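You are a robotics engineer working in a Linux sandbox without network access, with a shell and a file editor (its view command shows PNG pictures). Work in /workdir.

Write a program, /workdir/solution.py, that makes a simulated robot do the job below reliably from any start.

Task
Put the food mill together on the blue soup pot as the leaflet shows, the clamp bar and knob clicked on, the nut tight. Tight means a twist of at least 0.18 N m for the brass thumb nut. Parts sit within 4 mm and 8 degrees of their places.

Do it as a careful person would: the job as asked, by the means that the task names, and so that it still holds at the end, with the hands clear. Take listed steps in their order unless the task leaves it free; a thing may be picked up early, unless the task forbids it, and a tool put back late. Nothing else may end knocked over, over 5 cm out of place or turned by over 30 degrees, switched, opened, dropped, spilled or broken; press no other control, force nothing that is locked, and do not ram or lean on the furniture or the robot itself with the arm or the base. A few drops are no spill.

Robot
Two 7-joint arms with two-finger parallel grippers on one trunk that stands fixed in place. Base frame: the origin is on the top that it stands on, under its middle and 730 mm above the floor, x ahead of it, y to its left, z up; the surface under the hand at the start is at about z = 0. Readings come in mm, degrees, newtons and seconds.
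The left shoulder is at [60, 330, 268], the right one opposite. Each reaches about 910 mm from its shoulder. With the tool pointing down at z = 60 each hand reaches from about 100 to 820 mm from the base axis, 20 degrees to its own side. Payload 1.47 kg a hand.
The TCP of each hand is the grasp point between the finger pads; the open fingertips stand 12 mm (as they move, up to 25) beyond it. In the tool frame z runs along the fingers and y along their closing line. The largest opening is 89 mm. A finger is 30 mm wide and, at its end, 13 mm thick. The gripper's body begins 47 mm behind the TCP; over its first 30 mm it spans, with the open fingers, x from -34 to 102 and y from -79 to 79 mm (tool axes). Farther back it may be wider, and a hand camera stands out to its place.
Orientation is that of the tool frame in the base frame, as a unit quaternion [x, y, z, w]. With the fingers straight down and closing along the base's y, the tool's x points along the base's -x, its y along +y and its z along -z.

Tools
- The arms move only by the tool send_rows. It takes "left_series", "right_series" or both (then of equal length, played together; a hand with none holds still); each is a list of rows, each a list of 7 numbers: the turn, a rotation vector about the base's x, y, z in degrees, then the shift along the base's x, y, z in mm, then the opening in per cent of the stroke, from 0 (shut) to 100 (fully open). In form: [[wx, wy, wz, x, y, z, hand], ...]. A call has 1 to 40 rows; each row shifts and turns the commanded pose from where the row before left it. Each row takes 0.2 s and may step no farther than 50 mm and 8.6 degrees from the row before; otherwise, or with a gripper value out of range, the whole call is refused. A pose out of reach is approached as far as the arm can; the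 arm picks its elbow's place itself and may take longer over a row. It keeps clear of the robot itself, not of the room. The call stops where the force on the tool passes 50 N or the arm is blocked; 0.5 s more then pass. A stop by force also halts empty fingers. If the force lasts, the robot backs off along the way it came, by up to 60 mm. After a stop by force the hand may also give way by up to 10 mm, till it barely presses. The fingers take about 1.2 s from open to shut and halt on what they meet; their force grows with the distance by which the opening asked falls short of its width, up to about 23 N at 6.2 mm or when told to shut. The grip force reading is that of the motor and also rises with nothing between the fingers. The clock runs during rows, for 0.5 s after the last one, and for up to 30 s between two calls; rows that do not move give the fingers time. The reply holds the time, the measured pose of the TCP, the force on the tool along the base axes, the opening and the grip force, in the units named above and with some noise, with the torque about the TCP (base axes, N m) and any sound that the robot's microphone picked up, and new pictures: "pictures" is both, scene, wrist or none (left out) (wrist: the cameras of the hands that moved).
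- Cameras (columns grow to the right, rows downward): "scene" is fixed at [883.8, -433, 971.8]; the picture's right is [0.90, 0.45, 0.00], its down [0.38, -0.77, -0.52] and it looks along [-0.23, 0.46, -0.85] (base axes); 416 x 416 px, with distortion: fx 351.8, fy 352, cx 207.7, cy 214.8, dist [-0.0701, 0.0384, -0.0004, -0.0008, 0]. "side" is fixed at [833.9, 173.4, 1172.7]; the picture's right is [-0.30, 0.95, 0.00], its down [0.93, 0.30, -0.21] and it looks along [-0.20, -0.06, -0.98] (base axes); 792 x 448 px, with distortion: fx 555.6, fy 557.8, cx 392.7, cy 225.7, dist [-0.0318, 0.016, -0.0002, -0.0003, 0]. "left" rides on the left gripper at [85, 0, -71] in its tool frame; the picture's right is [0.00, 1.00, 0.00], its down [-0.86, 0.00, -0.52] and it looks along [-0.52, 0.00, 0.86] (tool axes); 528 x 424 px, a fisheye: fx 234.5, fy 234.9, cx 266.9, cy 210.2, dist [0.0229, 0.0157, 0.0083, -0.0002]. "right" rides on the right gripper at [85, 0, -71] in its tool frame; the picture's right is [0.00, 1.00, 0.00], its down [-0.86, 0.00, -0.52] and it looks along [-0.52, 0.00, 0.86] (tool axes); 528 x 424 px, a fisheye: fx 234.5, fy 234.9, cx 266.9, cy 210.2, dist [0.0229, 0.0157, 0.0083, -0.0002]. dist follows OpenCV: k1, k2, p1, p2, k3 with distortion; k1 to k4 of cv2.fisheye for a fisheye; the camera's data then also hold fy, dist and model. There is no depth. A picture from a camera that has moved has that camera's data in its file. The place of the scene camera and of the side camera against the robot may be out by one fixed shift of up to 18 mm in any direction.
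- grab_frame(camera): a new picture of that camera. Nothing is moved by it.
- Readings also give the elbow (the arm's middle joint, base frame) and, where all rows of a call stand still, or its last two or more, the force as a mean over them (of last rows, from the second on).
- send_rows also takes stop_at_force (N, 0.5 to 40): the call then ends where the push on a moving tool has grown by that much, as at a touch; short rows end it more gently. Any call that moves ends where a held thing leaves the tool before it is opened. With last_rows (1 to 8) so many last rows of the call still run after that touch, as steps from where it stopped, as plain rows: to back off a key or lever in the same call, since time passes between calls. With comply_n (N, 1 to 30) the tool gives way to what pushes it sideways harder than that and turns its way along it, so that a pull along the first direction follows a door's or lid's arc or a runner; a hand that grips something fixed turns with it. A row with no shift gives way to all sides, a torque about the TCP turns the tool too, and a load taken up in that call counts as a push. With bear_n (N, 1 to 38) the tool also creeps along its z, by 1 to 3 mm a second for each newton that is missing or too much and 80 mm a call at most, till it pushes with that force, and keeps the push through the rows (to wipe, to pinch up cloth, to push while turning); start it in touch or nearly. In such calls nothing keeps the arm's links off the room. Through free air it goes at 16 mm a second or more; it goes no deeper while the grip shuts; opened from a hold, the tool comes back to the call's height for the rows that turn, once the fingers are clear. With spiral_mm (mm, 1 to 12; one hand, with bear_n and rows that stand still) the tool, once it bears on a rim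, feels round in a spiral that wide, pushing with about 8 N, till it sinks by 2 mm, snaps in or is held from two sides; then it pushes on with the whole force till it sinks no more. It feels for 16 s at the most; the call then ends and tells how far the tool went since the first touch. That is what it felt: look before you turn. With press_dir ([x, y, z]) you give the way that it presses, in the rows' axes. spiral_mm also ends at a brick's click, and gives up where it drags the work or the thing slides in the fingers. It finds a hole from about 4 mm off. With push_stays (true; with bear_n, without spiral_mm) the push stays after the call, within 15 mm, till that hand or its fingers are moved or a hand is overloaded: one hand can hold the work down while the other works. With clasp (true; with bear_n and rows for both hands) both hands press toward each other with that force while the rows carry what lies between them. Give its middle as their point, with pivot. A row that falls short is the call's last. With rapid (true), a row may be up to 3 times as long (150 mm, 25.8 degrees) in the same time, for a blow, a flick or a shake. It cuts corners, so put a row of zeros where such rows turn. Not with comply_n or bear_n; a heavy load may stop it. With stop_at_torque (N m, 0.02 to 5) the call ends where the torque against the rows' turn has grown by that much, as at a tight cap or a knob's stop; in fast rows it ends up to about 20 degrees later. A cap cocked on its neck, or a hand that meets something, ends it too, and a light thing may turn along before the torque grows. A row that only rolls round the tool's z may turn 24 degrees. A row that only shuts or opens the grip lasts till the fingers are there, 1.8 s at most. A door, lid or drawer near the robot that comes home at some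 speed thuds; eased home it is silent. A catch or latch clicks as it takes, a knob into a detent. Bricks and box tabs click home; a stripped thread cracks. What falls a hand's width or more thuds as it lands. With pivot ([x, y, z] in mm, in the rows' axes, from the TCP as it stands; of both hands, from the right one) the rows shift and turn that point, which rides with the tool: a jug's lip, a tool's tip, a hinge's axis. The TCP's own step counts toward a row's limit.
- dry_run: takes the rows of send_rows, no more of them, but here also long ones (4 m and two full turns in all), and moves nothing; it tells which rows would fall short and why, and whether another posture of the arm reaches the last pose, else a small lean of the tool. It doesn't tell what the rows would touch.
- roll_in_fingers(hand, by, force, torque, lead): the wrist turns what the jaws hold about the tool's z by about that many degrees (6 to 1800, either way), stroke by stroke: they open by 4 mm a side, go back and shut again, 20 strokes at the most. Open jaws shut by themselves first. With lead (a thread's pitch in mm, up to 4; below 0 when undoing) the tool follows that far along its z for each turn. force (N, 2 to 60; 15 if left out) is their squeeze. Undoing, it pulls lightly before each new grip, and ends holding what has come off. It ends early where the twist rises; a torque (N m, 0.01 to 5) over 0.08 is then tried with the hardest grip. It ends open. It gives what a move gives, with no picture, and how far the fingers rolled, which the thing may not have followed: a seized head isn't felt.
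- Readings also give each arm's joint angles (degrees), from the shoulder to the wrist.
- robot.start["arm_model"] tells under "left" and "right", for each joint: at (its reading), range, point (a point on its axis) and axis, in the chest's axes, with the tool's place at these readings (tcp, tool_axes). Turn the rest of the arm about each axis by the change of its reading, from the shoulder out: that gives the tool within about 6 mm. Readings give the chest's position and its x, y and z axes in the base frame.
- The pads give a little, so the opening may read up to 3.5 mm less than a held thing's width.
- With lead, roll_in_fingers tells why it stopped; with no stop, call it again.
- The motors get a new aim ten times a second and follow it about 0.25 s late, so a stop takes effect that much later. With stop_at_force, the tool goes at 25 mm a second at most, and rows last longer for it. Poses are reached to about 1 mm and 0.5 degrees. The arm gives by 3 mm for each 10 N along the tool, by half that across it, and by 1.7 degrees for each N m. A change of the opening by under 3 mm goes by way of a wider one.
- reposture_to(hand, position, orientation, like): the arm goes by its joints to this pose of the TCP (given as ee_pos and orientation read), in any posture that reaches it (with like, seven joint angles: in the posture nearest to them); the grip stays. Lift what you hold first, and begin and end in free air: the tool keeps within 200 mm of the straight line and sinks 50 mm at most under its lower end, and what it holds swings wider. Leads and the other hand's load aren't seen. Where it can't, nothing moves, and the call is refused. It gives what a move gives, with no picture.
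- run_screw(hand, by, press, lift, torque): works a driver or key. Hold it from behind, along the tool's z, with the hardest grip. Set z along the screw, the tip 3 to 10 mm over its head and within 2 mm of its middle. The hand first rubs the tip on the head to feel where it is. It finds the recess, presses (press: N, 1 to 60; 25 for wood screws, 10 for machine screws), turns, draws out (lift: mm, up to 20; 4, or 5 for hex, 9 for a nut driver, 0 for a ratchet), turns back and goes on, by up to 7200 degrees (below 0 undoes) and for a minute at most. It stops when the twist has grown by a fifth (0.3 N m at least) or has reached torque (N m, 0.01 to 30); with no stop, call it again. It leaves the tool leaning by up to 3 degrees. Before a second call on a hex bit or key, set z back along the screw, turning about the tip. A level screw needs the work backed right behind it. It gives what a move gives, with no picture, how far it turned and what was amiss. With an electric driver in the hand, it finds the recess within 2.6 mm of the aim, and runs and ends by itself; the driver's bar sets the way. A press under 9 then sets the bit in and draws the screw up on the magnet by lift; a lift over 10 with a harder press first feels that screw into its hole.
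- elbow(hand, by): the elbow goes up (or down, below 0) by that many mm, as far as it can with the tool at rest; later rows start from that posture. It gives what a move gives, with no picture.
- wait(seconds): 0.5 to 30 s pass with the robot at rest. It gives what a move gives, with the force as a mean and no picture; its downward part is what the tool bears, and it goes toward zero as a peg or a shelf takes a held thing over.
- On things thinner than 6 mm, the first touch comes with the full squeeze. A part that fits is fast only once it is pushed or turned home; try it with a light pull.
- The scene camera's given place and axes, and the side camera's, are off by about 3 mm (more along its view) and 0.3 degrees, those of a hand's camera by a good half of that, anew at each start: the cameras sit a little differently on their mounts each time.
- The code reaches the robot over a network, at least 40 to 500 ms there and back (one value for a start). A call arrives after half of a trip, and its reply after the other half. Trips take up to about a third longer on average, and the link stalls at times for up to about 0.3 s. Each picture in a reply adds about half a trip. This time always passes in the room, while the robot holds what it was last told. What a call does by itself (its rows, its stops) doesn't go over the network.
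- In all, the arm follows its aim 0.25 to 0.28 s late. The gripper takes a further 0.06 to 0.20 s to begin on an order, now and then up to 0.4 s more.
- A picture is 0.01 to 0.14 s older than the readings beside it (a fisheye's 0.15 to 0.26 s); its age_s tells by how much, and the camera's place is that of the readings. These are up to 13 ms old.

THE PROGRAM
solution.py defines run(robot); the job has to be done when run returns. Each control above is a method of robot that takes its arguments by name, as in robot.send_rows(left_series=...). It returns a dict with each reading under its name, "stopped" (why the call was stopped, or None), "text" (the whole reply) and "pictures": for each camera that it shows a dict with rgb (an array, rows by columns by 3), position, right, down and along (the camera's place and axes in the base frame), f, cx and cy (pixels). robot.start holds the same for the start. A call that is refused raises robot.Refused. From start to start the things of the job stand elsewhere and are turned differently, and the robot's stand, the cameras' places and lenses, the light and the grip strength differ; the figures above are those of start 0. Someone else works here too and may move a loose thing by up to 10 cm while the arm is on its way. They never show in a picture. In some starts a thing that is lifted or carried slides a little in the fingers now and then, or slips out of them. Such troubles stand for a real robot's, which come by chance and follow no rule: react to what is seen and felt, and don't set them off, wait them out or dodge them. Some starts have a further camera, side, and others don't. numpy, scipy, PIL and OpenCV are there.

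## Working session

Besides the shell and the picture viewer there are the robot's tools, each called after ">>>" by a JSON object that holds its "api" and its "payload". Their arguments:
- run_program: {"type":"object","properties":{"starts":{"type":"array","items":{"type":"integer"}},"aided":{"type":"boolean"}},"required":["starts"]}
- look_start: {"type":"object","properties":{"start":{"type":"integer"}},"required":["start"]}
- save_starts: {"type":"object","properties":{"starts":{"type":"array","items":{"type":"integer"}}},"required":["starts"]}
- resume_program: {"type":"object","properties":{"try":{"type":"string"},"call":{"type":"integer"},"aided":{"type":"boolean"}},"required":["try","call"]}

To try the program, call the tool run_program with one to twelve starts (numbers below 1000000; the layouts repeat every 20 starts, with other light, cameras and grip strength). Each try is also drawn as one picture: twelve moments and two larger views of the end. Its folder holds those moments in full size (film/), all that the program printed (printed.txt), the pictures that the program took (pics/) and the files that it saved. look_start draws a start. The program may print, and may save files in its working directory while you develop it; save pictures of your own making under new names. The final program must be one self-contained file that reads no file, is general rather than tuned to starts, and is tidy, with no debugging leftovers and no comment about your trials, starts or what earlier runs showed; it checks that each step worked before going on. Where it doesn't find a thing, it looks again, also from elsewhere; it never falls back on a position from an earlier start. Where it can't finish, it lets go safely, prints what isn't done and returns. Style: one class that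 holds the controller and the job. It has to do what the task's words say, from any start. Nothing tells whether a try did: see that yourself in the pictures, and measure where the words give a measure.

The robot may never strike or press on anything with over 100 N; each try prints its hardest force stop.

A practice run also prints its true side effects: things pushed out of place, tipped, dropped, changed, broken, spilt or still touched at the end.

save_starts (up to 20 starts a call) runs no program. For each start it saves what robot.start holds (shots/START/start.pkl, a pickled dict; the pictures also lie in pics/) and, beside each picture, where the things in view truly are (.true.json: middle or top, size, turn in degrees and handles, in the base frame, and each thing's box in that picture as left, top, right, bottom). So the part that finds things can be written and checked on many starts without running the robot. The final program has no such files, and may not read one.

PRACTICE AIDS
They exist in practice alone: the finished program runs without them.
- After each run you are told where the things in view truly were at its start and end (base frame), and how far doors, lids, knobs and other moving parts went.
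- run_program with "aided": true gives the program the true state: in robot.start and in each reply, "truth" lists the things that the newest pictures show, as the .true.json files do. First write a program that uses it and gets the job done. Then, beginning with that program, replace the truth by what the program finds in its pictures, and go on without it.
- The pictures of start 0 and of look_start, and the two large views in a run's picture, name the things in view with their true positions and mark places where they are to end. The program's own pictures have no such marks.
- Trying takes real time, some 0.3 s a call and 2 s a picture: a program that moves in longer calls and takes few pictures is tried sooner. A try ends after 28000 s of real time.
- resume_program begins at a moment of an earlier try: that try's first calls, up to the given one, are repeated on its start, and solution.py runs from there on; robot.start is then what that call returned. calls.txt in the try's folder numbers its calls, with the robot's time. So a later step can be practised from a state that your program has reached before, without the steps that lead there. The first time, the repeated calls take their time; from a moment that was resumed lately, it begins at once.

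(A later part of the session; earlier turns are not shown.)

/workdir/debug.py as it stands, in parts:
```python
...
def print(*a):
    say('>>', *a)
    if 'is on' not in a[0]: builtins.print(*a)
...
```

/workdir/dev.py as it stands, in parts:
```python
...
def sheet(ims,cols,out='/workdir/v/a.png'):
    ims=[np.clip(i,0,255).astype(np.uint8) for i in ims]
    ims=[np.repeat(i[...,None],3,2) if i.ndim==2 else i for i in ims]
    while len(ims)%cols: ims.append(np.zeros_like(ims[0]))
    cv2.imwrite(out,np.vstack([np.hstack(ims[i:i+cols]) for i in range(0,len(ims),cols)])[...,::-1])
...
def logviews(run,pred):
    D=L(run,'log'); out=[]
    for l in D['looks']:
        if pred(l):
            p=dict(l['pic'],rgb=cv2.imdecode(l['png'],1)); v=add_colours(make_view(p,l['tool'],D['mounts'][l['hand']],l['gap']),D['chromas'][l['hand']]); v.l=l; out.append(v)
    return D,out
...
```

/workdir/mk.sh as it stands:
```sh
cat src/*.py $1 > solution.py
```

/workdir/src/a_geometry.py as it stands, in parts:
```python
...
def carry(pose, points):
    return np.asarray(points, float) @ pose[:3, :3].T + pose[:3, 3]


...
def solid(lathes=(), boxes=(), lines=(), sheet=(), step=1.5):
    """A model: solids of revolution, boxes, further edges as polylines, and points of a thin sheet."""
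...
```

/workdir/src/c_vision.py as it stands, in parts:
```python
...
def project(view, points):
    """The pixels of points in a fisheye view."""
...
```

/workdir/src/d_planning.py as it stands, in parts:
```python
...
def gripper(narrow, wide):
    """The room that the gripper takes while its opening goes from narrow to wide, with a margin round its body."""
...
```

```bash
cd /workdir && cat dev.py && ls shots/19 shots/19/pics && sh mk.sh && OMP_NUM_THREADS=1 python3 t15.py 19
```

```text
import glob,pickle,json,sys,time
import numpy as np
np.set_printoptions(precision=2,suppress=True,linewidth=170)
for _f in sorted(glob.glob('/workdir/src/*.py')): exec(compile(open(_f).read(),_f,'exec'))
def L(run,n): return pickle.load(open(f'/workdir/runs/{run}/{n}.pkl','rb'))
def campose(p):
    T=np.eye(4); M=np.array([p['right'],p['down'],p['along']]).T; u,_,vt=np.linalg.svd(M); T[:3,:3]=u@vt; T[:3,3]=p['position']; return T
def sheet(ims,cols,out='/workdir/v/a.png'):
    ims=[np.clip(i,0,255).astype(np.uint8) for i in ims]
    ims=[np.repeat(i[...,None],3,2) if i.ndim==2 else i for i in ims]
    while len(ims)%cols: ims.append(np.zeros_like(ims[0]))
    cv2.imwrite(out,np.vstack([np.hstack(ims[i:i+cols]) for i in range(0,len(ims),cols)])[...,::-1])
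def overlay(view,items,n=400,others=(),pad=8,label=None,dots=True):
    px=[]
    for m,pose in items:
        p,_=visible_edges(m,carry(inverse(pose),view.camera[:3,3])); p=carry(pose,p)
        px.append(project(view,p[in_sight(view,p,others)]))
    allp=px[0] if len(px[0]) else project(view,carry(items[0][1],items[0][0].skin))
    lo,hi=allp.min(0),allp.max(0); c=(lo+hi)/2; h=(hi-lo).max()/2+pad; s=n/(2*h)
    M=np.array([[s,0,-(c[0]-h)*s],[0,s,-(c[1]-h)*s]])
    im=np.clip(cv2.warpAffine(view.rgb,M,(n,n),flags=cv2.INTER_CUBIC),0,255).astype(np.uint8)
    for q,col in zip(px,[(0,255,0),(0,255,255),(255,0,255)]*5):
        for u in (q-(c-h))*s if dots else []: cv2.circle(im,(int(u[0]*16),int(u[1]*16)),14,col,-1,cv2.LINE_AA,4)
    if label: cv2.putText(im,label,(4,16),0,0.5,(255,255,0),1)
    return im
def desc(T): return f"{T[:3,3]} yaw {yaw_of(T):.1f} tilt {tilt_of(T):.1f}"
def nominal():
    M=np.eye(4); a=math.radians(31.125)
    M[:3,:3]=np.array([[0,1,0],[-math.cos(a),0,-math.sin(a)],[-math.sin(a),0,math.cos(a)]]).T; M[:3,3]=[85.15,0,-70.25]; return M
def pert(M,x): return placed(turn(x[3:6])@M,M[:3,3]+x[:3])
def joint(views,setup,x,sig,reaches=(8,4,2,2)):
    """setup(x)-> list of (model,pose,view index,camera pose). generic GN"""
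    x=np.array(x,float); x0=x.copy(); prior=np.diag(1/np.square(sig))
    for reach in reaches:
        base=setup(x); alt=[setup(x+0.01*e) for e in np.eye(len(x))]; F=[]
        for k,(m,T,i,C) in enumerate(base):
            views[i].camera=C; e=edge_evidence(m,T,views[i],reach,())
            if not e: continue
            rel=inverse(C)@T@shift(*m.middle); D=[]
            for a in alt:
                d=inverse(rel)@inverse(a[k][3])@a[k][1]@shift(*m.middle); D.append(np.r_[d[:3,3],rotation_of(d)]/0.01)
            F.append((e[0]@np.array(D).T,*e[1:]))
        J,pl,st,sh=(np.concatenate(i) for i in zip(*F)); ch=np.zeros(len(x))
        for w in np.geomspace(reach/2,max(reach/5,.6),8):
            be=st*np.exp(-.5*((pl-(J@ch)[:,None])/w)**2); ma=be.sum(1)+1e-9
            W=J.T*(sh*ma/(ma+.25))/(6*w*w+2); ch=np.linalg.solve(W@J+prior,W@((be*pl).sum(1)/ma)-prior@(x-x0))
        x+=ch
    sc=(st*np.exp(-.5*((pl-(J@ch)[:,None])/.8)**2)).max(1)@sh/sh.sum()
    return x,sc,np.sqrt(np.diag(np.linalg.inv(W@J+prior)))
def hough(views,T,rr,zz,res=0.25,arc=(0,360),per=False):
    rs=np.arange(*rr,res); zs=np.arange(*zz,res)[::-1]; ang=np.radians(np.linspace(*arc,72,endpoint=False)); out=[]
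    R_,Z_=np.meshgrid(rs,zs)
    for v in views:
        acc=np.zeros(R_.shape)
        for a in ang:
            P=np.stack([R_*np.cos(a),R_*np.sin(a),Z_],-1); u=project(v,carry(T,P)); t=unit(project(v,carry(T,P+.1*np.array([-np.sin(a),np.cos(a),0])))-u)
            gx,gy=(sample(s,u) for s in v.slopes); g=np.linalg.norm(-gx*t[...,1:]+gy*t[...,:1],axis=-1); gt=np.linalg.norm(gx*t[...,:1]+gy*t[...,1:],axis=-1)
            acc+=np.clip(np.minimum(g,.12)-gt,0,None)
        out.append(acc/len(ang))
    im=np.mean(out,0); return im,rs,zs
def showh(im,rs,zs,s=8,step=5):
    k=s*(rs[1]-rs[0]); o=cv2.applyColorMap(np.clip(cv2.resize(im,None,fx=k,fy=k,interpolation=cv2.INTER_CUBIC)/im.max()*255,0,255).astype(np.uint8),cv2.COLORMAP_INFERNO)[...,::-1].copy()
    for r in range(int(np.ceil(rs[0]/step))*step,int(rs[-1])+1,step): cv2.putText(o,str(r),(int((r-rs[0])*s),10),0,.35,(0,255,0)); o[::3,int((r-rs[0])*s)]=90
    for z in range(int(np.ceil(zs[-1]/step))*step,int(zs[0])+1,step): cv2.putText(o,str(z),(0,int((zs[0]-z)*s)),0,.35,(0,255,0)); o[int((zs[0]-z)*s),::3]=90
    return o
def peaks(im,rs,zs,n=8):
    m=(im==cv2.dilate(im,np.ones((7,7)))); i,j=np.nonzero(m); o=np.argsort(-im[i,j])[:n]
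    return [(round(rs[j[k]],2),round(zs[i[k]],2),round(im[i[k],j[k]],3)) for k in o]
from scipy.spatial import cKDTree
def alledges(m,eye): return np.vstack([m.points]+[lathe_edges(b,eye,m.step)[0] for b in m.lathes])
def joint(views,setup,x,sig,reaches=(8,4,2,2),others=()):
    x=np.array(x,float); x0=x.copy(); prior=np.diag(1/np.square(sig))
    for reach in reaches:
        base=setup(x); alt=[setup(x+0.05*e) for e in np.eye(len(x))]; F=[]
        for k,(m,T,i,C) in enumerate(base):
            v=views[i]; v.camera=C; e=edge_evidence(m,T,v,reach,others)
            if not e: continue
            eye=carry(inverse(T),C[:3,3]); P,_=visible_edges(m,eye); P=P[in_sight(v,carry(T,P),others)]
            rel=inverse(C)@T; D=[]
            for a in alt:
                m2=a[k][0]; Q=P
                if m2 is not m:
                    A=alledges(m2,eye); Q=A[cKDTree(A).query(P)[1]]
                    Q=np.where(np.linalg.norm(Q-P,axis=1,keepdims=True)>0.3,P,Q)
                D.append(((carry(inverse(rel)@inverse(a[k][3])@a[k][1],Q)-P)*e[0][:,:3]).sum(1)/0.05)
            F.append((np.array(D).T,*e[1:]))
        J,pl,st,sh=(np.concatenate(i) for i in zip(*F)); ch=np.zeros(len(x))
        for w in np.geomspace(reach/2,max(reach/5,.6),8):
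            be=st*np.exp(-.5*((pl-(J@ch)[:,None])/w)**2); ma=be.sum(1)+1e-9
            W=J.T*(sh*ma/(ma+.25))/(6*w*w+2); ch=np.linalg.solve(W@J+prior,W@((be*pl).sum(1)/ma)-prior@(x-x0))
        x+=ch
    sc=(st*np.exp(-.5*((pl-(J@ch)[:,None])/.8)**2)).max(1)@sh/sh.sum()
    return x,sc,np.sqrt(np.diag(np.linalg.inv(W@J+prior)))
import functools
def cached(f):
    g=functools.lru_cache(None)(lambda t:f(*t)); return lambda x:g(tuple(np.round(x,5)))
class Fake:
    Refused=KeyError
    def __init__(s,n): s.start=pickle.load(open(f'/workdir/shots/{n%20}/start.pkl','rb'))
def survey(s):
    P=pickle.load(open(glob.glob(f'/workdir/runs/01[01]_start{s}/survey.pkl')[0],'rb'))
    if s in(2,18): P=P[:6]
    J=FoodMillJob(Fake(s)); shots=[(p['hand'],p,p['tool'],p['gap']) for p in P]; J.calibrate(shots); V=[J.view_of(*x) for x in shots]
    T={}
    for p in P:
        for t in p['truth']: T[{'arm':'crank'}.get(t['name'].split()[-1],t['name'].split()[-1])+(('L' if t['centre'][1]>100 else 'R') if 'board' in t['name'] else '')]=t
    return J,V,T
def logviews(run,pred):
    D=L(run,'log'); out=[]
    for l in D['looks']:
        if pred(l):
            p=dict(l['pic'],rgb=cv2.imdecode(l['png'],1)); v=add_colours(make_view(p,l['tool'],D['mounts'][l['hand']],l['gap']),D['chromas'][l['hand']]); v.l=l; out.append(v)
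    return D,out
def restore(run,call):
    D=L(run,'log'); l=[x for x in D['looks'] if x['call']<=call][-1]
    J=FoodMillJob(Fake(int(run.split('start')[1]))); J.counter=D['counter']; J.mounts=D['mounts']; J.chromas=D['chromas']
    J.fixtures=[(MODELS[n],p) for n,p in zip(('leaflet','board','board','fittings'),D['fixtures'])]
    J.poses=dict(l['poses']); J.built=list(l['built']); J.l=l; J.D=D; tools=dict(l['tools']); J.tool=lambda h:tools[h]; J.tools=tools; J.aims=dict(tools)
    return J
def setup(J):
    J.wall=J.counter[1,3]+585; lf=carry(J.fixtures[0][1],MODELS['leaflet'].points)
    for a in J.arms.values(): a.ridge=lf[lf[:,2]>190]
_restore=restore
def restore(run,call):
    J=_restore(run,call); setup(J); return J
shots/19:
pics
start.pkl

shots/19/pics:
000_left.json
000_left.png
000_left.true.json
000_right.json
000_right.png
000_right.true.json
000_scene.json
000_scene.png
000_scene.true.json
000_side.json
000_side.png
000_side.true.json
19 hopper r 19 p18 w6 y-165 9.2s | disc l 6 p0 w11.6 | paddle l 5 p0 w12.4 | spring l 7 p0 w19.6 | bar l 7 p0 w26.6 | crank l 11 p0 w22 | nut NONE | T 6.0 r | knob r 5 p0 w25.6 30
```

```bash
cd /workdir && cat src/a_geometry.py src/b_models.py
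```

```text
"""Put the food mill together on the blue soup pot.

Lengths are in mm and angles in degrees. A pose is a 4 x 4 matrix. Every part has a small solid
model, whose pose is found by fitting the model's edges to the hand cameras' pictures.
"""
import contextlib
import functools
import itertools
import math
import re
from types import SimpleNamespace

import cv2
import numpy as np
from scipy.spatial.distance import cdist
from scipy.spatial.transform import Rotation

# ---------------------------------------------------------------------------------------- poses

X, Y, Z = np.eye(3)


def unit(v):
    return v / (np.linalg.norm(v, axis=-1, keepdims=True) + 1e-12)


def shift(x=0.0, y=0.0, z=0.0):
    pose = np.eye(4)
    pose[:3, 3] = x, y, z
    return pose


def turn(vector):
    """The pose that turns by a rotation vector."""
    pose = np.eye(4)
    pose[:3, :3] = cv2.Rodrigues(np.radians(np.asarray(vector, float)))[0]
    return pose


def inverse(pose):
    return np.linalg.inv(pose)


def carry(pose, points):
    return np.asarray(points, float) @ pose[:3, :3].T + pose[:3, 3]


def rotation_of(pose):
    return Rotation.from_matrix(pose[:3, :3]).as_rotvec(degrees=True)


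def placed(pose, position):
    """The same orientation at another position."""
    pose = pose.copy()
    pose[:3, 3] = position
    return pose


def heading(vector):
    return math.degrees(math.atan2(vector[1], vector[0]))


def wrap(angle, period=360.0):
    return (angle + period / 2) % period - period / 2


def angle_between(a, b):
    return math.degrees(math.acos(np.clip(unit(a) @ unit(b), -1, 1)))


def tilt_of(pose):
    return angle_between(pose[:3, 2], Z)


def swing(a, b):
    """The shortest turn from direction a to direction b."""
    axis = np.cross(a, b)
    if np.linalg.norm(axis) < 1e-9:
        axis = np.cross(a, X if abs(a[0]) < 0.9 else Y)
    return turn(unit(axis) * angle_between(a, b))


def yaw_of(pose):
    return heading((swing(pose[:3, 2], Z) @ pose)[:3, 0])


def level(position, yaw=0.0):
    return placed(turn(Z * yaw), position)


def levelled(pose, pivot):
    """The pose stood upright about one of its own points."""
    return level(carry(pose, pivot), yaw_of(pose)) @ shift(*-pivot)


def unrolled(pose):
    """The pose of a round thing, turned about its own axis until its y is level."""
    return level(pose[:3, 3], heading(pose[:3, 2])) @ turn(Y * tilt_of(pose))


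def apart(a, b):
    return float(np.linalg.norm(a[:3, 3] - b[:3, 3]))


def askew(a, b):
    return float(np.linalg.norm(rotation_of(a @ inverse(b))))


def midway(a, b):
    return placed(turn(rotation_of(b @ inverse(a)) / 2) @ a, (a + b)[:3, 3] / 2)


# --------------------------------------------------------------------------------------- solids


def lathe(profile, frame=shift()):
    """A solid of revolution from an anticlockwise (r, z) outline, about the frame's z."""
    start = np.array(profile, float)
    end = np.roll(start, -1, axis=0)
    normal = unit((end - start) @ np.array([[0.0, -1.0], [1.0, 0.0]]))
    return SimpleNamespace(frame=frame, back=inverse(frame), start=start, end=end, normal=normal)


def rod(radius, bottom, top, frame=shift()):
    return lathe([(0, bottom), (radius, bottom), (radius, top), (0, top)], frame)


def tube(bore, radius, bottom, top):
    return lathe([(bore, bottom), (radius, bottom), (radius, top), (bore, top)])


def box(xs, ys, zs):
    return np.array([xs, ys, zs], float).T


def solid(lathes=(), boxes=(), lines=(), sheet=(), step=1.5):
    """A model: solids of revolution, boxes, further edges as polylines, and points of a thin sheet."""
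    segments = [(a, b) for line in lines for a, b in zip(line[:-1], line[1:])]
    for low, high in boxes:
        corners = [np.where(pick, high, low) for pick in itertools.product((0, 1), repeat=3)]
        segments += [(a, b) for a, b in itertools.combinations(corners, 2) if np.sum(a != b) == 1]
    points, tangents = [np.zeros((0, 3))], [np.zeros((0, 3))]
    for a, b in segments:
        a, b = np.array(a, float), np.array(b, float)
        points.append(between(a, b, step))
        tangents.append(np.tile(unit(b - a), (len(points[-1]), 1)))
    model = SimpleNamespace(lathes=list(lathes), boxes=list(boxes), step=step,
                            points=np.vstack(points), tangents=np.vstack(tangents))
    model.skin = np.vstack([surface(model, min(2.5 * step, 4)), *sheet])
    model.middle = (model.skin.min(axis=0) + model.skin.max(axis=0)) / 2
    model.radius = np.linalg.norm(model.skin - model.middle, axis=1).max()
    return model


def between(a, b, step):
    count = max(1, round(np.linalg.norm(b - a) / step))
    return a + (b - a) * ((np.arange(count) + 0.5) / count)[:, None]


def ring(radius, z, step):
    """Points and tangents of a circle about the z axis."""
    angle = np.linspace(0, 2 * np.pi, max(8, round(2 * np.pi * radius / step)), endpoint=False)
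    cos, sin = np.cos(angle), np.sin(angle)
    return np.c_[radius * cos, radius * sin, z + 0 * cos], np.c_[-sin, cos, 0 * cos]


def lathe_edges(body, eye, step):
    """The creases and outlines of a solid of revolution as seen from eye."""
    eye = carry(body.back, eye)
    reach, bearing = math.hypot(eye[0], eye[1]) + 1e-9, math.atan2(eye[1], eye[0])
    points, tangents = [], []
    for i, ((r0, z0), (r1, z1), normal) in enumerate(zip(body.start, body.end, body.normal)):
        if r0 > 0:
            circle, along = ring(r0, z0, step)
            before = body.normal[i - 1]
            if before @ normal > 0.8:
                sight = np.c_[circle[:, :2] @ eye[:2] / r0 - r0, eye[2] - circle[:, 2]]
                outline = (sight @ before) * (sight @ normal) < 0
                circle, along = circle[outline], along[outline]
            points.append(circle)
            tangents.append(along)
        if normal[0] > 1e-6:
            cos = (r0 + normal[1] / normal[0] * (z0 - eye[2])) / reach
            for angle in (bearing - math.acos(cos), bearing + math.acos(cos)) if abs(cos) < 1 else ():
                out = np.array([math.cos(angle), math.sin(angle), 0.0])
                a, b = out * (r0 + 0.02) + Z * z0, out * (r1 + 0.02) + Z * z1
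                points.append(between(a, b, step))
                tangents.append(np.tile(unit(b - a), (len(points[-1]), 1)))
    return carry(body.frame, np.vstack(points)), np.vstack(tangents) @ body.frame[:3, :3].T


def hidden(model, points, eye):
    """Which of the points the model hides from eye (all in the model's frame)."""
    result = np.zeros(len(points), bool)
    length = np.linalg.norm(eye - points, axis=1, keepdims=True)
    with np.errstate(all="ignore"):
        for low, high in model.boxes:
            way = (eye - points) / length
            t0, t1 = (low + 0.02 - points) / way, (high - 0.02 - points) / way
            enter = np.maximum(np.minimum(t0, t1).max(axis=1), 0)
            result |= np.minimum(np.maximum(t0, t1).min(axis=1), length[:, 0]) > enter + 0.3
        for body in model.lathes:
            p = carry(body.back, points)
            way = (carry(body.back, eye) - p) / length
            (r0, z0), (r1, z1) = body.start.T, body.end.T
            z1 = np.where(z1 == z0, z0 + 1e-3, z1)
            slope = (r1 - r0) / (z1 - z0)
            r, dr = r0 + slope * (p[:, 2:] - z0), slope * way[:, 2:]
            a = (way[:, :2] ** 2).sum(axis=1, keepdims=True) - dr * dr
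            b = (p[:, :2] * way[:, :2]).sum(axis=1, keepdims=True) - r * dr
            c = (p[:, :2] ** 2).sum(axis=1, keepdims=True) - r * r
            root = np.sqrt(b * b - a * c)
            for t in ((-b - root) / a, (-b + root) / a):
                share = (p[:, 2:] + t * way[:, 2:] - z0) / (z1 - z0)
                result |= ((t > 0.5) & (t < length) & (share > 0) & (share < 1) & (r0 + r1 > 0)).any(axis=1)
    return result


def visible_edges(model, eye):
    parts = [(model.points, model.tangents)] + [lathe_edges(body, eye, model.step) for body in model.lathes]
    points, tangents = np.vstack([p for p, _ in parts]), np.vstack([t for _, t in parts])
    seen = ~hidden(model, points, eye)
    return points[seen], tangents[seen]


def distance(model, points):
    """The distance of points from the model's surface, below zero inside a box."""
    result = np.full(len(points), np.inf)
    for low, high in model.boxes:
        out = np.maximum(low - points, points - high)
        result = np.minimum(result, np.linalg.norm(np.maximum(out, 0), axis=1) + np.minimum(out.max(axis=1), 0))
    for body in model.lathes:
        p = carry(body.back, points)
        flat = np.c_[np.hypot(p[:, 0], p[:, 1]), p[:, 2]][:, None] - body.start
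        edge = body.end - body.start
        share = np.clip((flat * edge).sum(axis=2) / (edge * edge).sum(axis=1), 0, 1)
        result = np.minimum(result, np.linalg.norm(flat - share[..., None] * edge, axis=2).min(axis=1))
    return result


def surface(model, step):
    """Points spread over the model's surface."""
    points = [model.points[::max(1, round(step / model.step))]]
    for low, high in model.boxes:
        axes = [np.linspace(a, b, 2 + int((b - a) / step)) for a, b in zip(low, high)]
        grid = np.stack(np.meshgrid(*axes), axis=-1).reshape(-1, 3)
        points.append(grid[((grid == low) | (grid == high)).any(axis=1)])
    for body in model.lathes:
        for a, b in zip(body.start, body.end):
            points += [carry(body.frame, ring(r, z, step)[0]) for r, z in [a, *between(a, b, step)] if r > 0]
    return np.vstack(points)


# --------------------------------------------------------------------------------------- models

RED, BRASS, GREY, WOOD, BUSY = range(6, 11)
AROUND = range(0, 360, 15)


def fingertip(gap):
    """How far the fingertips stand beyond the TCP at this opening."""
    return math.sqrt(55.3 ** 2 - (gap / 2 - 9) ** 2) - 30.2


def finger_outline():
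    """Edges of the open fingers, in the tool's frame."""
    y, z = 44.6, fingertip(88.85)
    lines = [[(-12, y, z), (12, y, z)], [(-15.1, y, z - 3), (-15.1, y, z - 28)],
             [(15.2, y + 6.8, z - 2), (15.2, y + 6.8, z - 10)], [(15.2, y + 2.5, z - 1.1), (15.2, y + 5.8, z - 1.1)]]
    return solid(lines=[np.array(line) * (1, side, 1) for line in lines for side in (1, -1)], step=0.7)


def finger_boxes(gap, margin=0.0):
    y, z = gap / 2, fingertip(gap)
    half = [box((-15, 15), (y, y + 7), (z - 44, z)), box((-15, 15), (y + 7, y + 14), (z - 44, z - 13)),
            box((-19, 19), (y + 1, y + 24), (-47, z - 40))]
    return [np.sort(b * (1, side, 1), axis=0) + np.array([[-margin], [margin]]) for b in half for side in (1, -1)]


def blade(radius, count):
    """Points of the paddle's blade, which rises anticlockwise from the paddle's x axis."""
    angle = np.radians(np.linspace(0, 330.5, count))
    return np.c_[radius * np.cos(angle), radius * np.sin(angle), 2 + 3.4 * angle]


def turned(yaws, *rests):
    return [turn(Z * yaw) @ turn(rest) for rest in rests or [(0, 0, 0)] for yaw in yaws]


def kind(model, rests, colour=None, patch=lambda skin: skin):
    """Give a model the ways it may lie, and the colour that a patch of its skin shows."""
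    model.rests, model.colour, model.patch = rests, colour, patch(model.skin)
    return model


UPRIGHT = turned([0])
BOARD = box((-139, 139), (-149.5, 149.5), (0, 8.5))
MODELS = {
    "counter": kind(solid(lines=[[(-400, -603, 0), (0, -603, 0), (0, 603, 0), (-400, 603, 0)]], step=8),
                    turned(np.arange(-3, 3.1, 0.5))),
    "leaflet": kind(solid(boxes=[box((-0.5, 0), (-211, 211), (0, 302))], step=6),
                    turned(np.arange(-24, 24.1, 1.5), Y * -29.4), GREY, lambda skin: skin[skin[:, 2] < 45]),
    "board": kind(solid(boxes=[BOARD], step=6), turned(range(0, 180, 2)), WOOD, lambda skin: skin[skin[:, 2] > 8]),
    "fittings": kind(solid([rod(5.4, 9, 29, shift(-64, 75))],
                           [box((104.5, 115.5), (-45.5, 45.5), (9, 14))]), UPRIGHT),
    "pot": kind(solid([lathe([(0, 0), (70.1, 0), (70.6, 88.8), (66.9, 88.4), (66.8, 5.5), (0, 5.5)])], step=3),
                UPRIGHT, GREY, lambda skin: skin[skin[:, 2] > 88]),
    "hopper": kind(solid([lathe([(52.7, 0), (62, 0), (67, 19), (77.9, 19), (77.9, 21.5), (69.5, 21.5), (84.6, 68.6),
                                 (82.6, 70.8), (61.2, 2), (52.7, 2)]),
                          lathe([(0, 96), (7.5, 96), (9.5, 112), (9.5, 158), (5.5, 166), (0, 166)],
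                                shift(z=47.5) @ turn(Y * 90))],
                         [box((80, 96), (-8, 8), (46, 50))], step=3),
                   turned(range(0, 360, 6)), RED, lambda skin: skin[skin[:, 0] > 100]),
    "disc": kind(solid([rod(58.4, 0, 3), lathe([(0, 3), (5.8, 3), (5.8, 23), (4, 25.7), (0, 25.7)])], step=2),
                 UPRIGHT + turned(AROUND[::2], Y * 10, Y * 159), GREY),
    "paddle": kind(solid([rod(13, 10, 31), rod(6.25, 31, 88),
                          lathe([(0, 101.3), (3, 101.3), (3, 111.2), (1.7, 112.7), (0, 112.7)])],
                         [box((-3.8, 3.8), (-3.8, 3.8), (88, 101.3))], [[(13, 0, 2), *blade(54, 121), (11.3, -6.4, 21.6)]],
                         [blade(radius, 2 * radius) for radius in range(16, 54, 4)]),
                   turned(AROUND[::2], Y * 0, Y * 18, Y * -18, X * 18, X * -18) + turned(AROUND, Y * 116, Y * -116),
                   GREY, lambda skin: skin[skin[:, 2] < 25]),
    "spring": kind(solid([tube(7.4, 9.4, 1, 29)], step=1), UPRIGHT + turned(AROUND[:12], Y * 90), BUSY),
    "bar": kind(solid([tube(7.5, 13.7, 9.5, 30.3)],
                      [box(sorted((9 * side, 90 * side)), (-10.7, 10.7), (10, 15.6)) for side in (1, -1)]
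                      + [box(sorted((87 * side, 90 * side)), (-10.2, 10.2), (0, 10)) for side in (1, -1)]),
                turned(range(0, 180, 5), X * 0, X * 180) + turned(range(0, 360, 6), X * 90), RED),
    "crank": kind(solid([lathe([(0, 3.5), (3.9, 3.5), (3.9, 28.2), (2.6, 29.7), (0, 29.7)], shift(62))],
                        [box((-11, 4.5), (4.5, 11), (0, 13.8)), box((4.5, 11), (-4.5, 11), (0, 13.8)),
                         box((-4.5, 11), (-11, -4.5), (0, 13.8)), box((-11, -4.5), (-11, 4.5), (0, 13.8)),
                         box((11, 71.6), (-8, 8), (0, 3.5))], step=1),
                  turned(range(0, 360, 10), Y * 0, Y * 14, Y * -14, X * 25, X * -25, X * 90, X * -90, Y * 165), GREY),
    "nut": kind(solid([lathe([(3.15, 0), (13.2, 0), (13.2, 14.9), (12.7, 15.6), (3.15, 15.6)])], step=1),
                UPRIGHT + turned(AROUND[::3], Y * 30) + turned(AROUND[:12], Y * 90), BRASS),
    "knob": kind(solid([lathe([(0, 0), (9, 0), (12.1, 10.6), (12.9, 22.3), (11.9, 33.1), (5.3, 37.7), (0, 38)])], step=1),
                 UPRIGHT + turned(AROUND, Y * 90), RED),
}
END_FOR_END = {name: shift(z=length) @ turn(X * 180) for name, length in (("spring", 30), ("knob", 39))}
MOUNT = shift(85.15, 0, -70.25) @ turn(Y * -31.125) @ turn(Z * 90)
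```

```bash
cd /workdir && cat src/c_vision.py
```

```text
# --------------------------------------------------------------------------------------- vision

CHANNELS = np.array([[1 / 3, 1 / 3, 1 / 3], [1.2, -1.2, 0], [0.8, 0.8, -1.6]], np.float32)
SPAN = 280


def slopes_of(rgb):
    """The gradients of brightness and colour along columns and rows, as shares of the brightness."""
    smooth = cv2.GaussianBlur(rgb, (0, 0), 0.6) @ CHANNELS.T
    scale = 1 / (cv2.GaussianBlur(smooth[..., 0], (0, 0), 2.0) + 40)[..., None]
    return [cv2.Scharr(smooth, cv2.CV_32F, *order) * scale / 32 for order in ((1, 0), (0, 1))]


def chroma_of(rgb):
    logs = np.log(cv2.GaussianBlur(rgb, (0, 0), 0.8) + 6)
    return logs[..., :2] - logs[..., 1:]


def make_view(picture, tool, mount, gap=None):
    """A hand camera's picture with its pose, its gradients, and the posed solids that cover part of it."""
    rgb, camera = picture["rgb"].astype(np.float32), tool @ mount
    covers = [] if gap is None else [(solid(boxes=finger_boxes(gap, 1), step=50), tool)]
    return SimpleNamespace(rgb=rgb, slopes=slopes_of(rgb), tool=tool, camera=camera, eye=camera[:3, 3], covers=covers,
                           k=picture["dist"], focal=np.array([picture["f"], picture["fy"]]),
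                           centre=np.array([picture["cx"], picture["cy"]]) - 0.5, overhead=None)


def find_mount(pictures):
    """How a hand's camera sits on its tool, from pictures of the open fingers."""
    views = [make_view(picture, shift(), MOUNT) for picture in pictures]
    offset, _ = fit_edges(finger_outline(), shift(), views, (3, 3, 3, 0.1, 0.1, 0.15), (10, 4, 2, 2))
    return inverse(offset) @ MOUNT


def counter_chroma(views):
    """The counter's colour as the camera of these views renders it."""
    grid = np.stack(np.meshgrid(np.arange(280, 660, 8.0), np.arange(-450, 450, 8.0), 0), axis=-1).reshape(-1, 3)
    seen = np.vstack([sample(chroma_of(view.rgb), project(view, grid))[in_sight(view, grid)] for view in views])
    chroma = np.median(seen[seen.sum(axis=1) < np.percentile(seen.sum(axis=1), 20) + 0.2], axis=0)
    for _ in range(8):
        chroma = np.average(seen, axis=0, weights=np.exp(-((seen - chroma) ** 2).sum(axis=1) / 0.04 ** 2) + 1e-12)
    return chroma


def add_colours(view, counter):
    """Give a view its maps of red, brass, grey, wood and fine texture."""
    warm, yellow = np.moveaxis(chroma_of(view.rgb) - counter.astype(np.float32), -1, 0)
    red = np.clip((warm - 0.45) / 0.3, 0, 1)
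    brass = np.clip((yellow - 1.2 * warm - 0.2) / 0.25, 0, 1)
    grey = np.clip((-yellow - 0.015) / 0.05, 0, 1) * (1 - red)
    wood = np.clip((warm + yellow - 0.15) / 0.15, 0, 1) * (1 - red) * (1 - brass)
    gx, gy = (slope[..., 0] for slope in view.slopes)
    xx, xy, yy = (cv2.GaussianBlur(product, (0, 0), 2.5) for product in (gx * gx, gx * gy, gy * gy))
    weaker = np.sqrt(np.maximum(xx + yy - np.hypot(xx - yy, 2 * xy), 0) / 2)
    busy = np.clip((weaker - 0.01) / 0.025, 0, 1) * (1 - red) * (1 - brass) * (1 - wood)
    view.colours = np.dstack([red, brass, grey, wood, busy])
    return view


def project(view, points):
    """The pixels of points in a fisheye view."""
    p = (points - view.eye) @ view.camera[:3, :3]
    radius = np.hypot(p[..., 0], p[..., 1]) + 1e-9
    angle = np.arctan2(radius, p[..., 2])
    square, k = angle * angle, view.k
    bent = angle * (1 + square * (k[0] + square * (k[1] + square * (k[2] + square * k[3]))))
    return p[..., :2] * (bent / radius)[..., None] * view.focal + view.centre


def sample(image, pixels):
    """The image's values at an array of pixels with two or three dimensions."""
    flat = pixels.reshape(len(pixels), -1, 2).astype(np.float32)
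    values = cv2.remap(image, flat, None, cv2.INTER_LINEAR)
    return values.reshape(pixels.shape[:-1] + image.shape[2:])


def in_sight(view, points, others=()):
    """Which of the points lie in the picture, hidden by neither the view's covers nor the others."""
    pixels = project(view, points)
    seen = (np.linalg.norm(pixels - view.centre, axis=1) < 258) & (pixels[:, 1] > 4) & (pixels[:, 1] < 335)
    rays = unit(points - view.eye)
    for model, pose in [*view.covers, *others]:
        towards = carry(pose, model.middle) - view.eye
        near = seen & (towards @ towards - (rays @ towards) ** 2 < model.radius ** 2 + 4)
        if near.any():
            back = inverse(pose)
            seen[near] = ~hidden(model, carry(back, points[near]), carry(back, view.eye))
    return seen


def edge_evidence(model, pose, view, reach, others, pivot):
    """For each visible edge point: how it moves with a shift and a turn, and the edges found across it."""
    points, tangents = visible_edges(model, carry(inverse(pose), view.eye))
    points, tangents = carry(pose, points), tangents @ pose[:3, :3].T
    seen = in_sight(view, points, others)
    if not seen.any():
        return None
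    points, tangents = points[seen], tangents[seen]
    offsets = np.arange(-2 * reach - 1, 2 * reach + 1.5) / 2
    pixels = project(view, points)
    by_axis = (project(view, points[:, None] + 0.1 * np.eye(3)) - pixels[:, None]) * 10
    along = np.einsum("na,nap->np", tangents, by_axis)
    share = np.minimum(np.linalg.norm(along, axis=1) * model.step / 2, 1)
    across = unit(along) @ np.array([[0.0, 1.0], [-1.0, 0.0]])
    motion = np.einsum("nap,np->na", by_axis, across)
    jacobian = np.c_[motion, np.cross(points - pivot, motion) * np.pi / 180]
    probes = pixels[:, None] + offsets[:, None] * across[:, None]
    gx, gy = (sample(slope, probes) for slope in view.slopes)
    square = ((gx * across[:, :1, None] + gy * across[:, 1:, None]) ** 2).sum(axis=2)
    strength = np.sqrt(square) * (square / ((gx * gx + gy * gy).sum(axis=2) + 1e-12)) ** 2
    left, here, right = np.sqrt(square[:, :-2]), np.sqrt(square[:, 1:-1]), np.sqrt(square[:, 2:])
    peak = (here > left) & (here >= right)
    places = offsets[1:-1] + peak * 0.25 * (right - left) / np.maximum(2 * here - left - right, 1e-9)
    strength = strength[:, 1:-1] ** 1.5
    return jacobian, places, peak * strength / (strength + 0.025 ** 1.5), share


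def fit_together(things, views, spread, reaches=(8, 4, 2), others=(), frame=None):
    """Move posed models as one body onto the views' edges.

    spread: how far they may be off along and about the frame's axes (the base's, at the first thing's middle).
    Gives the motion and the share of their edges that the pictures bear out.
    """
    frame = shift(*carry(things[0][1], things[0][0].middle)) if frame is None else frame
    axes = np.kron(np.eye(2), frame[:3, :3])
    prior = axes @ np.diag(1 / np.square(spread)) @ axes.T
    motion, total, score = np.eye(4), np.zeros(6), 0.0
    for reach in reaches:
        pivot = carry(motion, frame[:3, 3])
        moved = [(model, motion @ pose) for model, pose in things]
        found = [edge_evidence(*thing, view, reach, [*others, *moved[:i], *moved[i + 1:]], pivot)
                 for i, thing in enumerate(moved) for view in views]
        if not any(found):
            return motion, 0.0
        jacobian, places, strength, share = (np.concatenate(item) for item in zip(*filter(None, found)))
        change = np.zeros(6)
        for width in np.geomspace(reach / 2, max(reach / 5, 0.6), 8):
            belief = strength * np.exp(-0.5 * ((places - (jacobian @ change)[:, None]) / width) ** 2)
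            mass = belief.sum(axis=1) + 1e-9
            weighted = jacobian.T * (share * mass / (mass + 0.25)) / (6 * width ** 2 + 2)
            change = np.linalg.solve(weighted @ jacobian + prior,
                                     weighted @ ((belief * places).sum(axis=1) / mass) - prior @ total)
        near = strength * np.exp(-0.5 * ((places - (jacobian @ change)[:, None]) / 0.8) ** 2)
        score = float(near.max(axis=1) @ share / (share.sum() + 5))
        motion = shift(*(pivot + change[:3])) @ turn(change[3:]) @ shift(*-pivot) @ motion
        total += change
    return motion, score


def fit_edges(model, pose, views, spread, reaches=(8, 4, 2), others=(), frame=None):
    motion, score = fit_together([(model, pose)], views, spread, reaches, others, frame)
    return motion @ pose, score


def thinned(points, most):
    return points[np.linspace(0, len(points) - 1, min(most, len(points))).astype(int)]


def colour_share(model, pose, views, others=()):
    """How much of the model's patch shows its colour."""
    if model.colour is None:
        return 1.0
    patch = carry(pose, thinned(model.patch, 200))
    values = np.concatenate([sample(view.colours, project(view, patch))[in_sight(view, patch, others), model.colour - RED]
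                             for view in views])
    return float(values.sum() / (len(values) + 10))


def overhead(view):
    """A view's edges in six directions and its colours, as a camera that looks straight down would see them."""
    if view.overhead is None:
        offsets = np.arange(-SPAN, SPAN + 1) / view.focal[0]
        rays = np.stack(np.meshgrid(offsets, offsets, -1.0, indexing="ij"), axis=-1)[:, :, 0]
        pixels = project(view, view.eye + rays)
        gy, gx = slopes_of(sample(view.rgb, pixels))
        xx, xy, yy = ((a * b).sum(axis=2) for a, b in ((gx, gx), (gx, gy), (gy, gy)))
        edges = []
        for angle in np.radians(range(0, 180, 30)):
            square = np.maximum(xx * math.sin(angle) ** 2 - xy * math.sin(2 * angle) + yy * math.cos(angle) ** 2, 0)
            strength = square * (square / (xx + yy + 1e-12)) ** 6
            edges.append(strength / (strength + 0.02 ** 2))
        maps = np.dstack([*edges, sample(view.colours, pixels)])
        view.overhead = (maps * 255).astype(np.uint8), rays[::5, ::5]
    return view.overhead


def layer_maker(views, xs, ys, floor, others, free):
    """Gives a function from a height to the views' mean overhead maps on the free part of a level grid that high."""
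    mask = free(np.stack(np.meshgrid(xs, ys, 0, indexing="ij"), axis=-1).reshape(-1, 3)).reshape(len(xs), len(ys))
    sources = []
    for view in views:
        maps, rays = overhead(view)
        drop = view.eye[2] - floor
        seen = in_sight(view, view.eye + rays.reshape(-1, 3) * drop, others).reshape(rays.shape[:2])
        weight = cv2.resize((seen / (rays * rays).sum(axis=2) ** 2).astype(np.float32), maps.shape[:2]) / drop
        size = int((xs[1] - xs[0]) * view.focal[0] / drop) + 1 | 1
        edges = cv2.dilate(maps[..., :RED].copy(), np.ones((size, size), np.uint8))
        sources.append((view, weight, np.moveaxis(np.dstack([edges, maps[..., RED:]]), -1, 0)))

    @functools.cache
    def layer(z):
        total, mass = np.zeros((BUSY + 1, len(xs), len(ys)), np.float32), np.full((len(xs), len(ys)), 2e-4, np.float32)
        for view, weight, maps in sources:
            scale = view.focal[0] / max(view.eye[2] - z, 1)
            rows, columns = (np.rint((axis - at) * scale + SPAN).astype(int) for axis, at in zip((xs, ys), view.eye))
            i, j = (slice(*np.searchsorted(index, (0, 2 * SPAN))) for index in (rows, columns))
            part = weight[rows[i]][:, columns[j]]
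            total[:, i, j] += maps[:, rows[i]][:, :, columns[j]] * part
            mass[i, j] += part
        return (total * mask / mass).astype(np.uint8)
    return layer


def marks(model, rest):
    """A model lying on z = 0 about the z axis: its pose, and its edges and colour as rows of x, y, z, channel."""
    skin = carry(rest, model.skin)
    pose = shift(*-carry(rest, model.middle)[:2], -skin[:, 2].min()) @ rest
    points, tangents = visible_edges(model, carry(inverse(pose), (1, 1, 400)))
    tangents = tangents @ pose[:3, :3].T
    edges = np.c_[carry(pose, points), np.rint(np.arctan2(tangents[:, 1], tangents[:, 0]) * 6 / np.pi) % 6]
    groups = [thinned(edges[(np.abs(tangents[:, 2]) < 0.9) & (edges[:, 2] < 110)], 50)]
    if model.colour is not None:
        groups.append(np.insert(carry(pose, thinned(model.patch, 24)), 3, model.colour, axis=1))
    return pose, groups


def guesses(model, views, window, floor, others, count, free=lambda points: np.ones(len(points), bool)):
    """The poses, with their middles in a window ((x, x), (y, y)), that match the views best at a rough look."""
    cell, rim = max(3.0, model.step), int(model.radius / max(3.0, model.step)) + 2
    xs, ys = (np.arange(low - rim * cell, high + rim * cell, cell) for low, high in window)
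    layer = layer_maker(views, xs, ys, floor, others, free)
    rows, columns, found = len(xs) - 2 * rim, len(ys) - 2 * rim, []
    for rest in model.rests:
        pose, groups = marks(model, rest)
        score = np.ones((rows, columns), np.float32)
        for group in groups:
            total = np.zeros((rows, columns), np.uint16)
            for i, j, z, channel in np.rint(group / (cell, cell, 4, 1)).astype(int) + (rim, rim, 0, 0):
                total += layer(floor + 4 * z)[channel, i:i + rows, j:j + columns]
            score *= total / np.float32(255 * len(group)) + np.float32(0.1)
        for _ in range(3):
            i, j = np.unravel_index(score.argmax(), score.shape)
            found.append((score[i, j], shift(xs[i + rim], ys[j + rim], floor) @ pose))
            score[max(i - 8, 0):i + 9, max(j - 8, 0):j + 9] = 0
    chosen = []
    for _, pose in sorted(found, key=lambda item: -item[0]):
        close = [other for other in chosen if np.linalg.norm(carry(pose - other, model.middle)) < 40]
        if len(close) < count / 2 and len(chosen) < count and all(misfit(model, pose, other) > 1 for other in close):
            chosen.append(pose)
    return chosen


def misfit(model, a, b):
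    """How far two poses of a model differ, in steps that an edge fit can bridge."""
    return max(np.linalg.norm(carry(a - b, model.middle)) / 8, askew(a, b) / 20)


def best_views(model, pose, views, others, count=3):
    """The views that show most of a model, and largest."""
    skin = carry(pose, thinned(model.skin, 60))
    worth = [in_sight(view, skin, others).mean() ** 2 / np.linalg.norm(skin[0] - view.eye) for view in views]
    return [views[i] for i in np.argsort(worth)[::-1][:count] if worth[i] > 0.15 * max(worth)]


def refine(model, poses, views, spread, others=(), plausible=lambda pose: True):
    """Fit each of the poses; gives the best plausible one and its score."""
    best = None, 0.0
    for pose in poses:
        useful = best_views(model, pose, views, others, 3 if model.radius < 150 else 8)
        if useful:
            pose, score = fit_edges(model, pose, useful, spread, (6, 4, 2, 2), others)
            share = colour_share(model, pose, useful, others)
            score *= min(1, 0.15 + share * (2.5 if model.colour == GREY else 1.4))
            best = (pose, score) if score > best[1] and plausible(pose) else best
    return best
```

```bash
cd /workdir && ls runs/ | tr '\n' ' '; ls runs/019_start10 runs/019_start10/film; grep -n "HOLD" runs/019_start10/trace.txt; cat exp.py | head -40; cat t22.py | head -30
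```

```text
002_start0 003_start0 004_start8 005_start0 005_start20 005_start40 006_start8 007_start8 008_start8 009_start8 010_start0 010_start1 010_start2 010_start3 010_start4 010_start5 010_start6 010_start7 010_start8 010_start9 011_start10 011_start11 011_start12 011_start13 011_start14 011_start15 011_start16 011_start17 011_start18 011_start19 012_start0 012_start3 012_start4 012_start9 013_start0 014_start0 015_start0 016_start3 017_start0 017_start3 017_start4 017_start8 018_start1 018_start18 018_start2 018_start5 019_start10 019_start2 019_start6 019_start7 020_start7 021_start7 runs/019_start10:
calls.txt
film
film.png
log.pkl
pics
printed.txt
solution.py
trace.txt

runs/019_start10/film:
00_0s.png
01_47s.png
02_84s.png
03_106s.png
04_136s.png
05_171s.png
06_239s.png
07_299s.png
08_372s.png
09_468s.png
10_821s.png
11_923s.png
83:460s #247 HOLD left 6.4 gap 7.8 [  5.  26.   7. 112.  95.  62.  43.]
def both(b,Tl,Tr):
    ds={};n=1
    for h,T in(('left',Tl),('right',Tr)):
        d=T[:3,3]-b.aim[h][:3,3]; w=rotation_of(T@inverse(b.aim[h])); ds[h]=np.r_[w,d]; b.aim[h]=T
        n=max(n,int(math.ceil(max(np.linalg.norm(d)/48,np.linalg.norm(w)/8.4))))
    b.last=b.r.send_rows(**{h+'_series':[[*map(float,ds[h]/n),100]]*n+[[0]*6+[100]]*2 for h in ds},pictures='wrist')
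def keep(b,out):
    for h in('left','right'):
        p=dict(b.last['pictures'][h]); p['tool']=b.tool(h); p['gap']=b.last[h+'_finger_gap']; p['hand']=h; p['truth']=b.last.get('truth'); p['joints']=b.last[h+'_joint angles']; p['elbow']=b.last[h+'_elbow']; out.append(p)
def run(robot):
    b=B(robot); out=[]; keep(b,out)
    for (xl,yl),(xr,yr) in(((560,200),(470,-460)),((480,380),(570,-280)),((560,560),(490,-100))):
        both(b,level([xl,yl,290],90)@DOWN,level([xr,yr,290],-90)@DOWN); keep(b,out)
    pickle.dump(out,open('survey.pkl','wb'))
from dev import *
ims=[]
for run in ('018_start1','018_start5','018_start18'):
    D,V=logviews(run,lambda l:'knob' in l['built'])
    for v in V[:3]:
        t=v.l['truth']['pot']; pose=shift(*t['centre'][:2],0)
        ims.append(overlay(v,[(MODELS['pot'],pose)],n=480,others=[(MODELS['hopper'],v.l['poses']['hopper'])],label=f"{run[-2:]} #{v.l['call']}",pad=24))
sheet(ims,3)
```

```bash
cd /workdir && cat > t31.py <<'E'
from dev import *
D,V=logviews('019_start10',lambda l:247<l['call']<300)
print([(v.l['call'],v.l['hand']) for v in V])
ims=[]
for v in V[:4]:
    T=v.l['tools']['left']; m=gripper(8,8); m2=solid(boxes=m.boxes,step=2)
    im=cv2.resize(np.clip(v.rgb,0,255).astype(np.uint8),None,fx=1.6,fy=1.6)
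    P=carry(T,m2.points)
    for u in project(v,P)*1.6: cv2.circle(im,(int(u[0]),int(u[1])),0,(0,255,0),-1)
    ims.append(im)
sheet(ims,2)
E
python3 t31.py
```

```text
[(252, 'right'), (256, 'right'), (267, 'right'), (271, 'right'), (282, 'right'), (286, 'right'), (297, 'right')]
```

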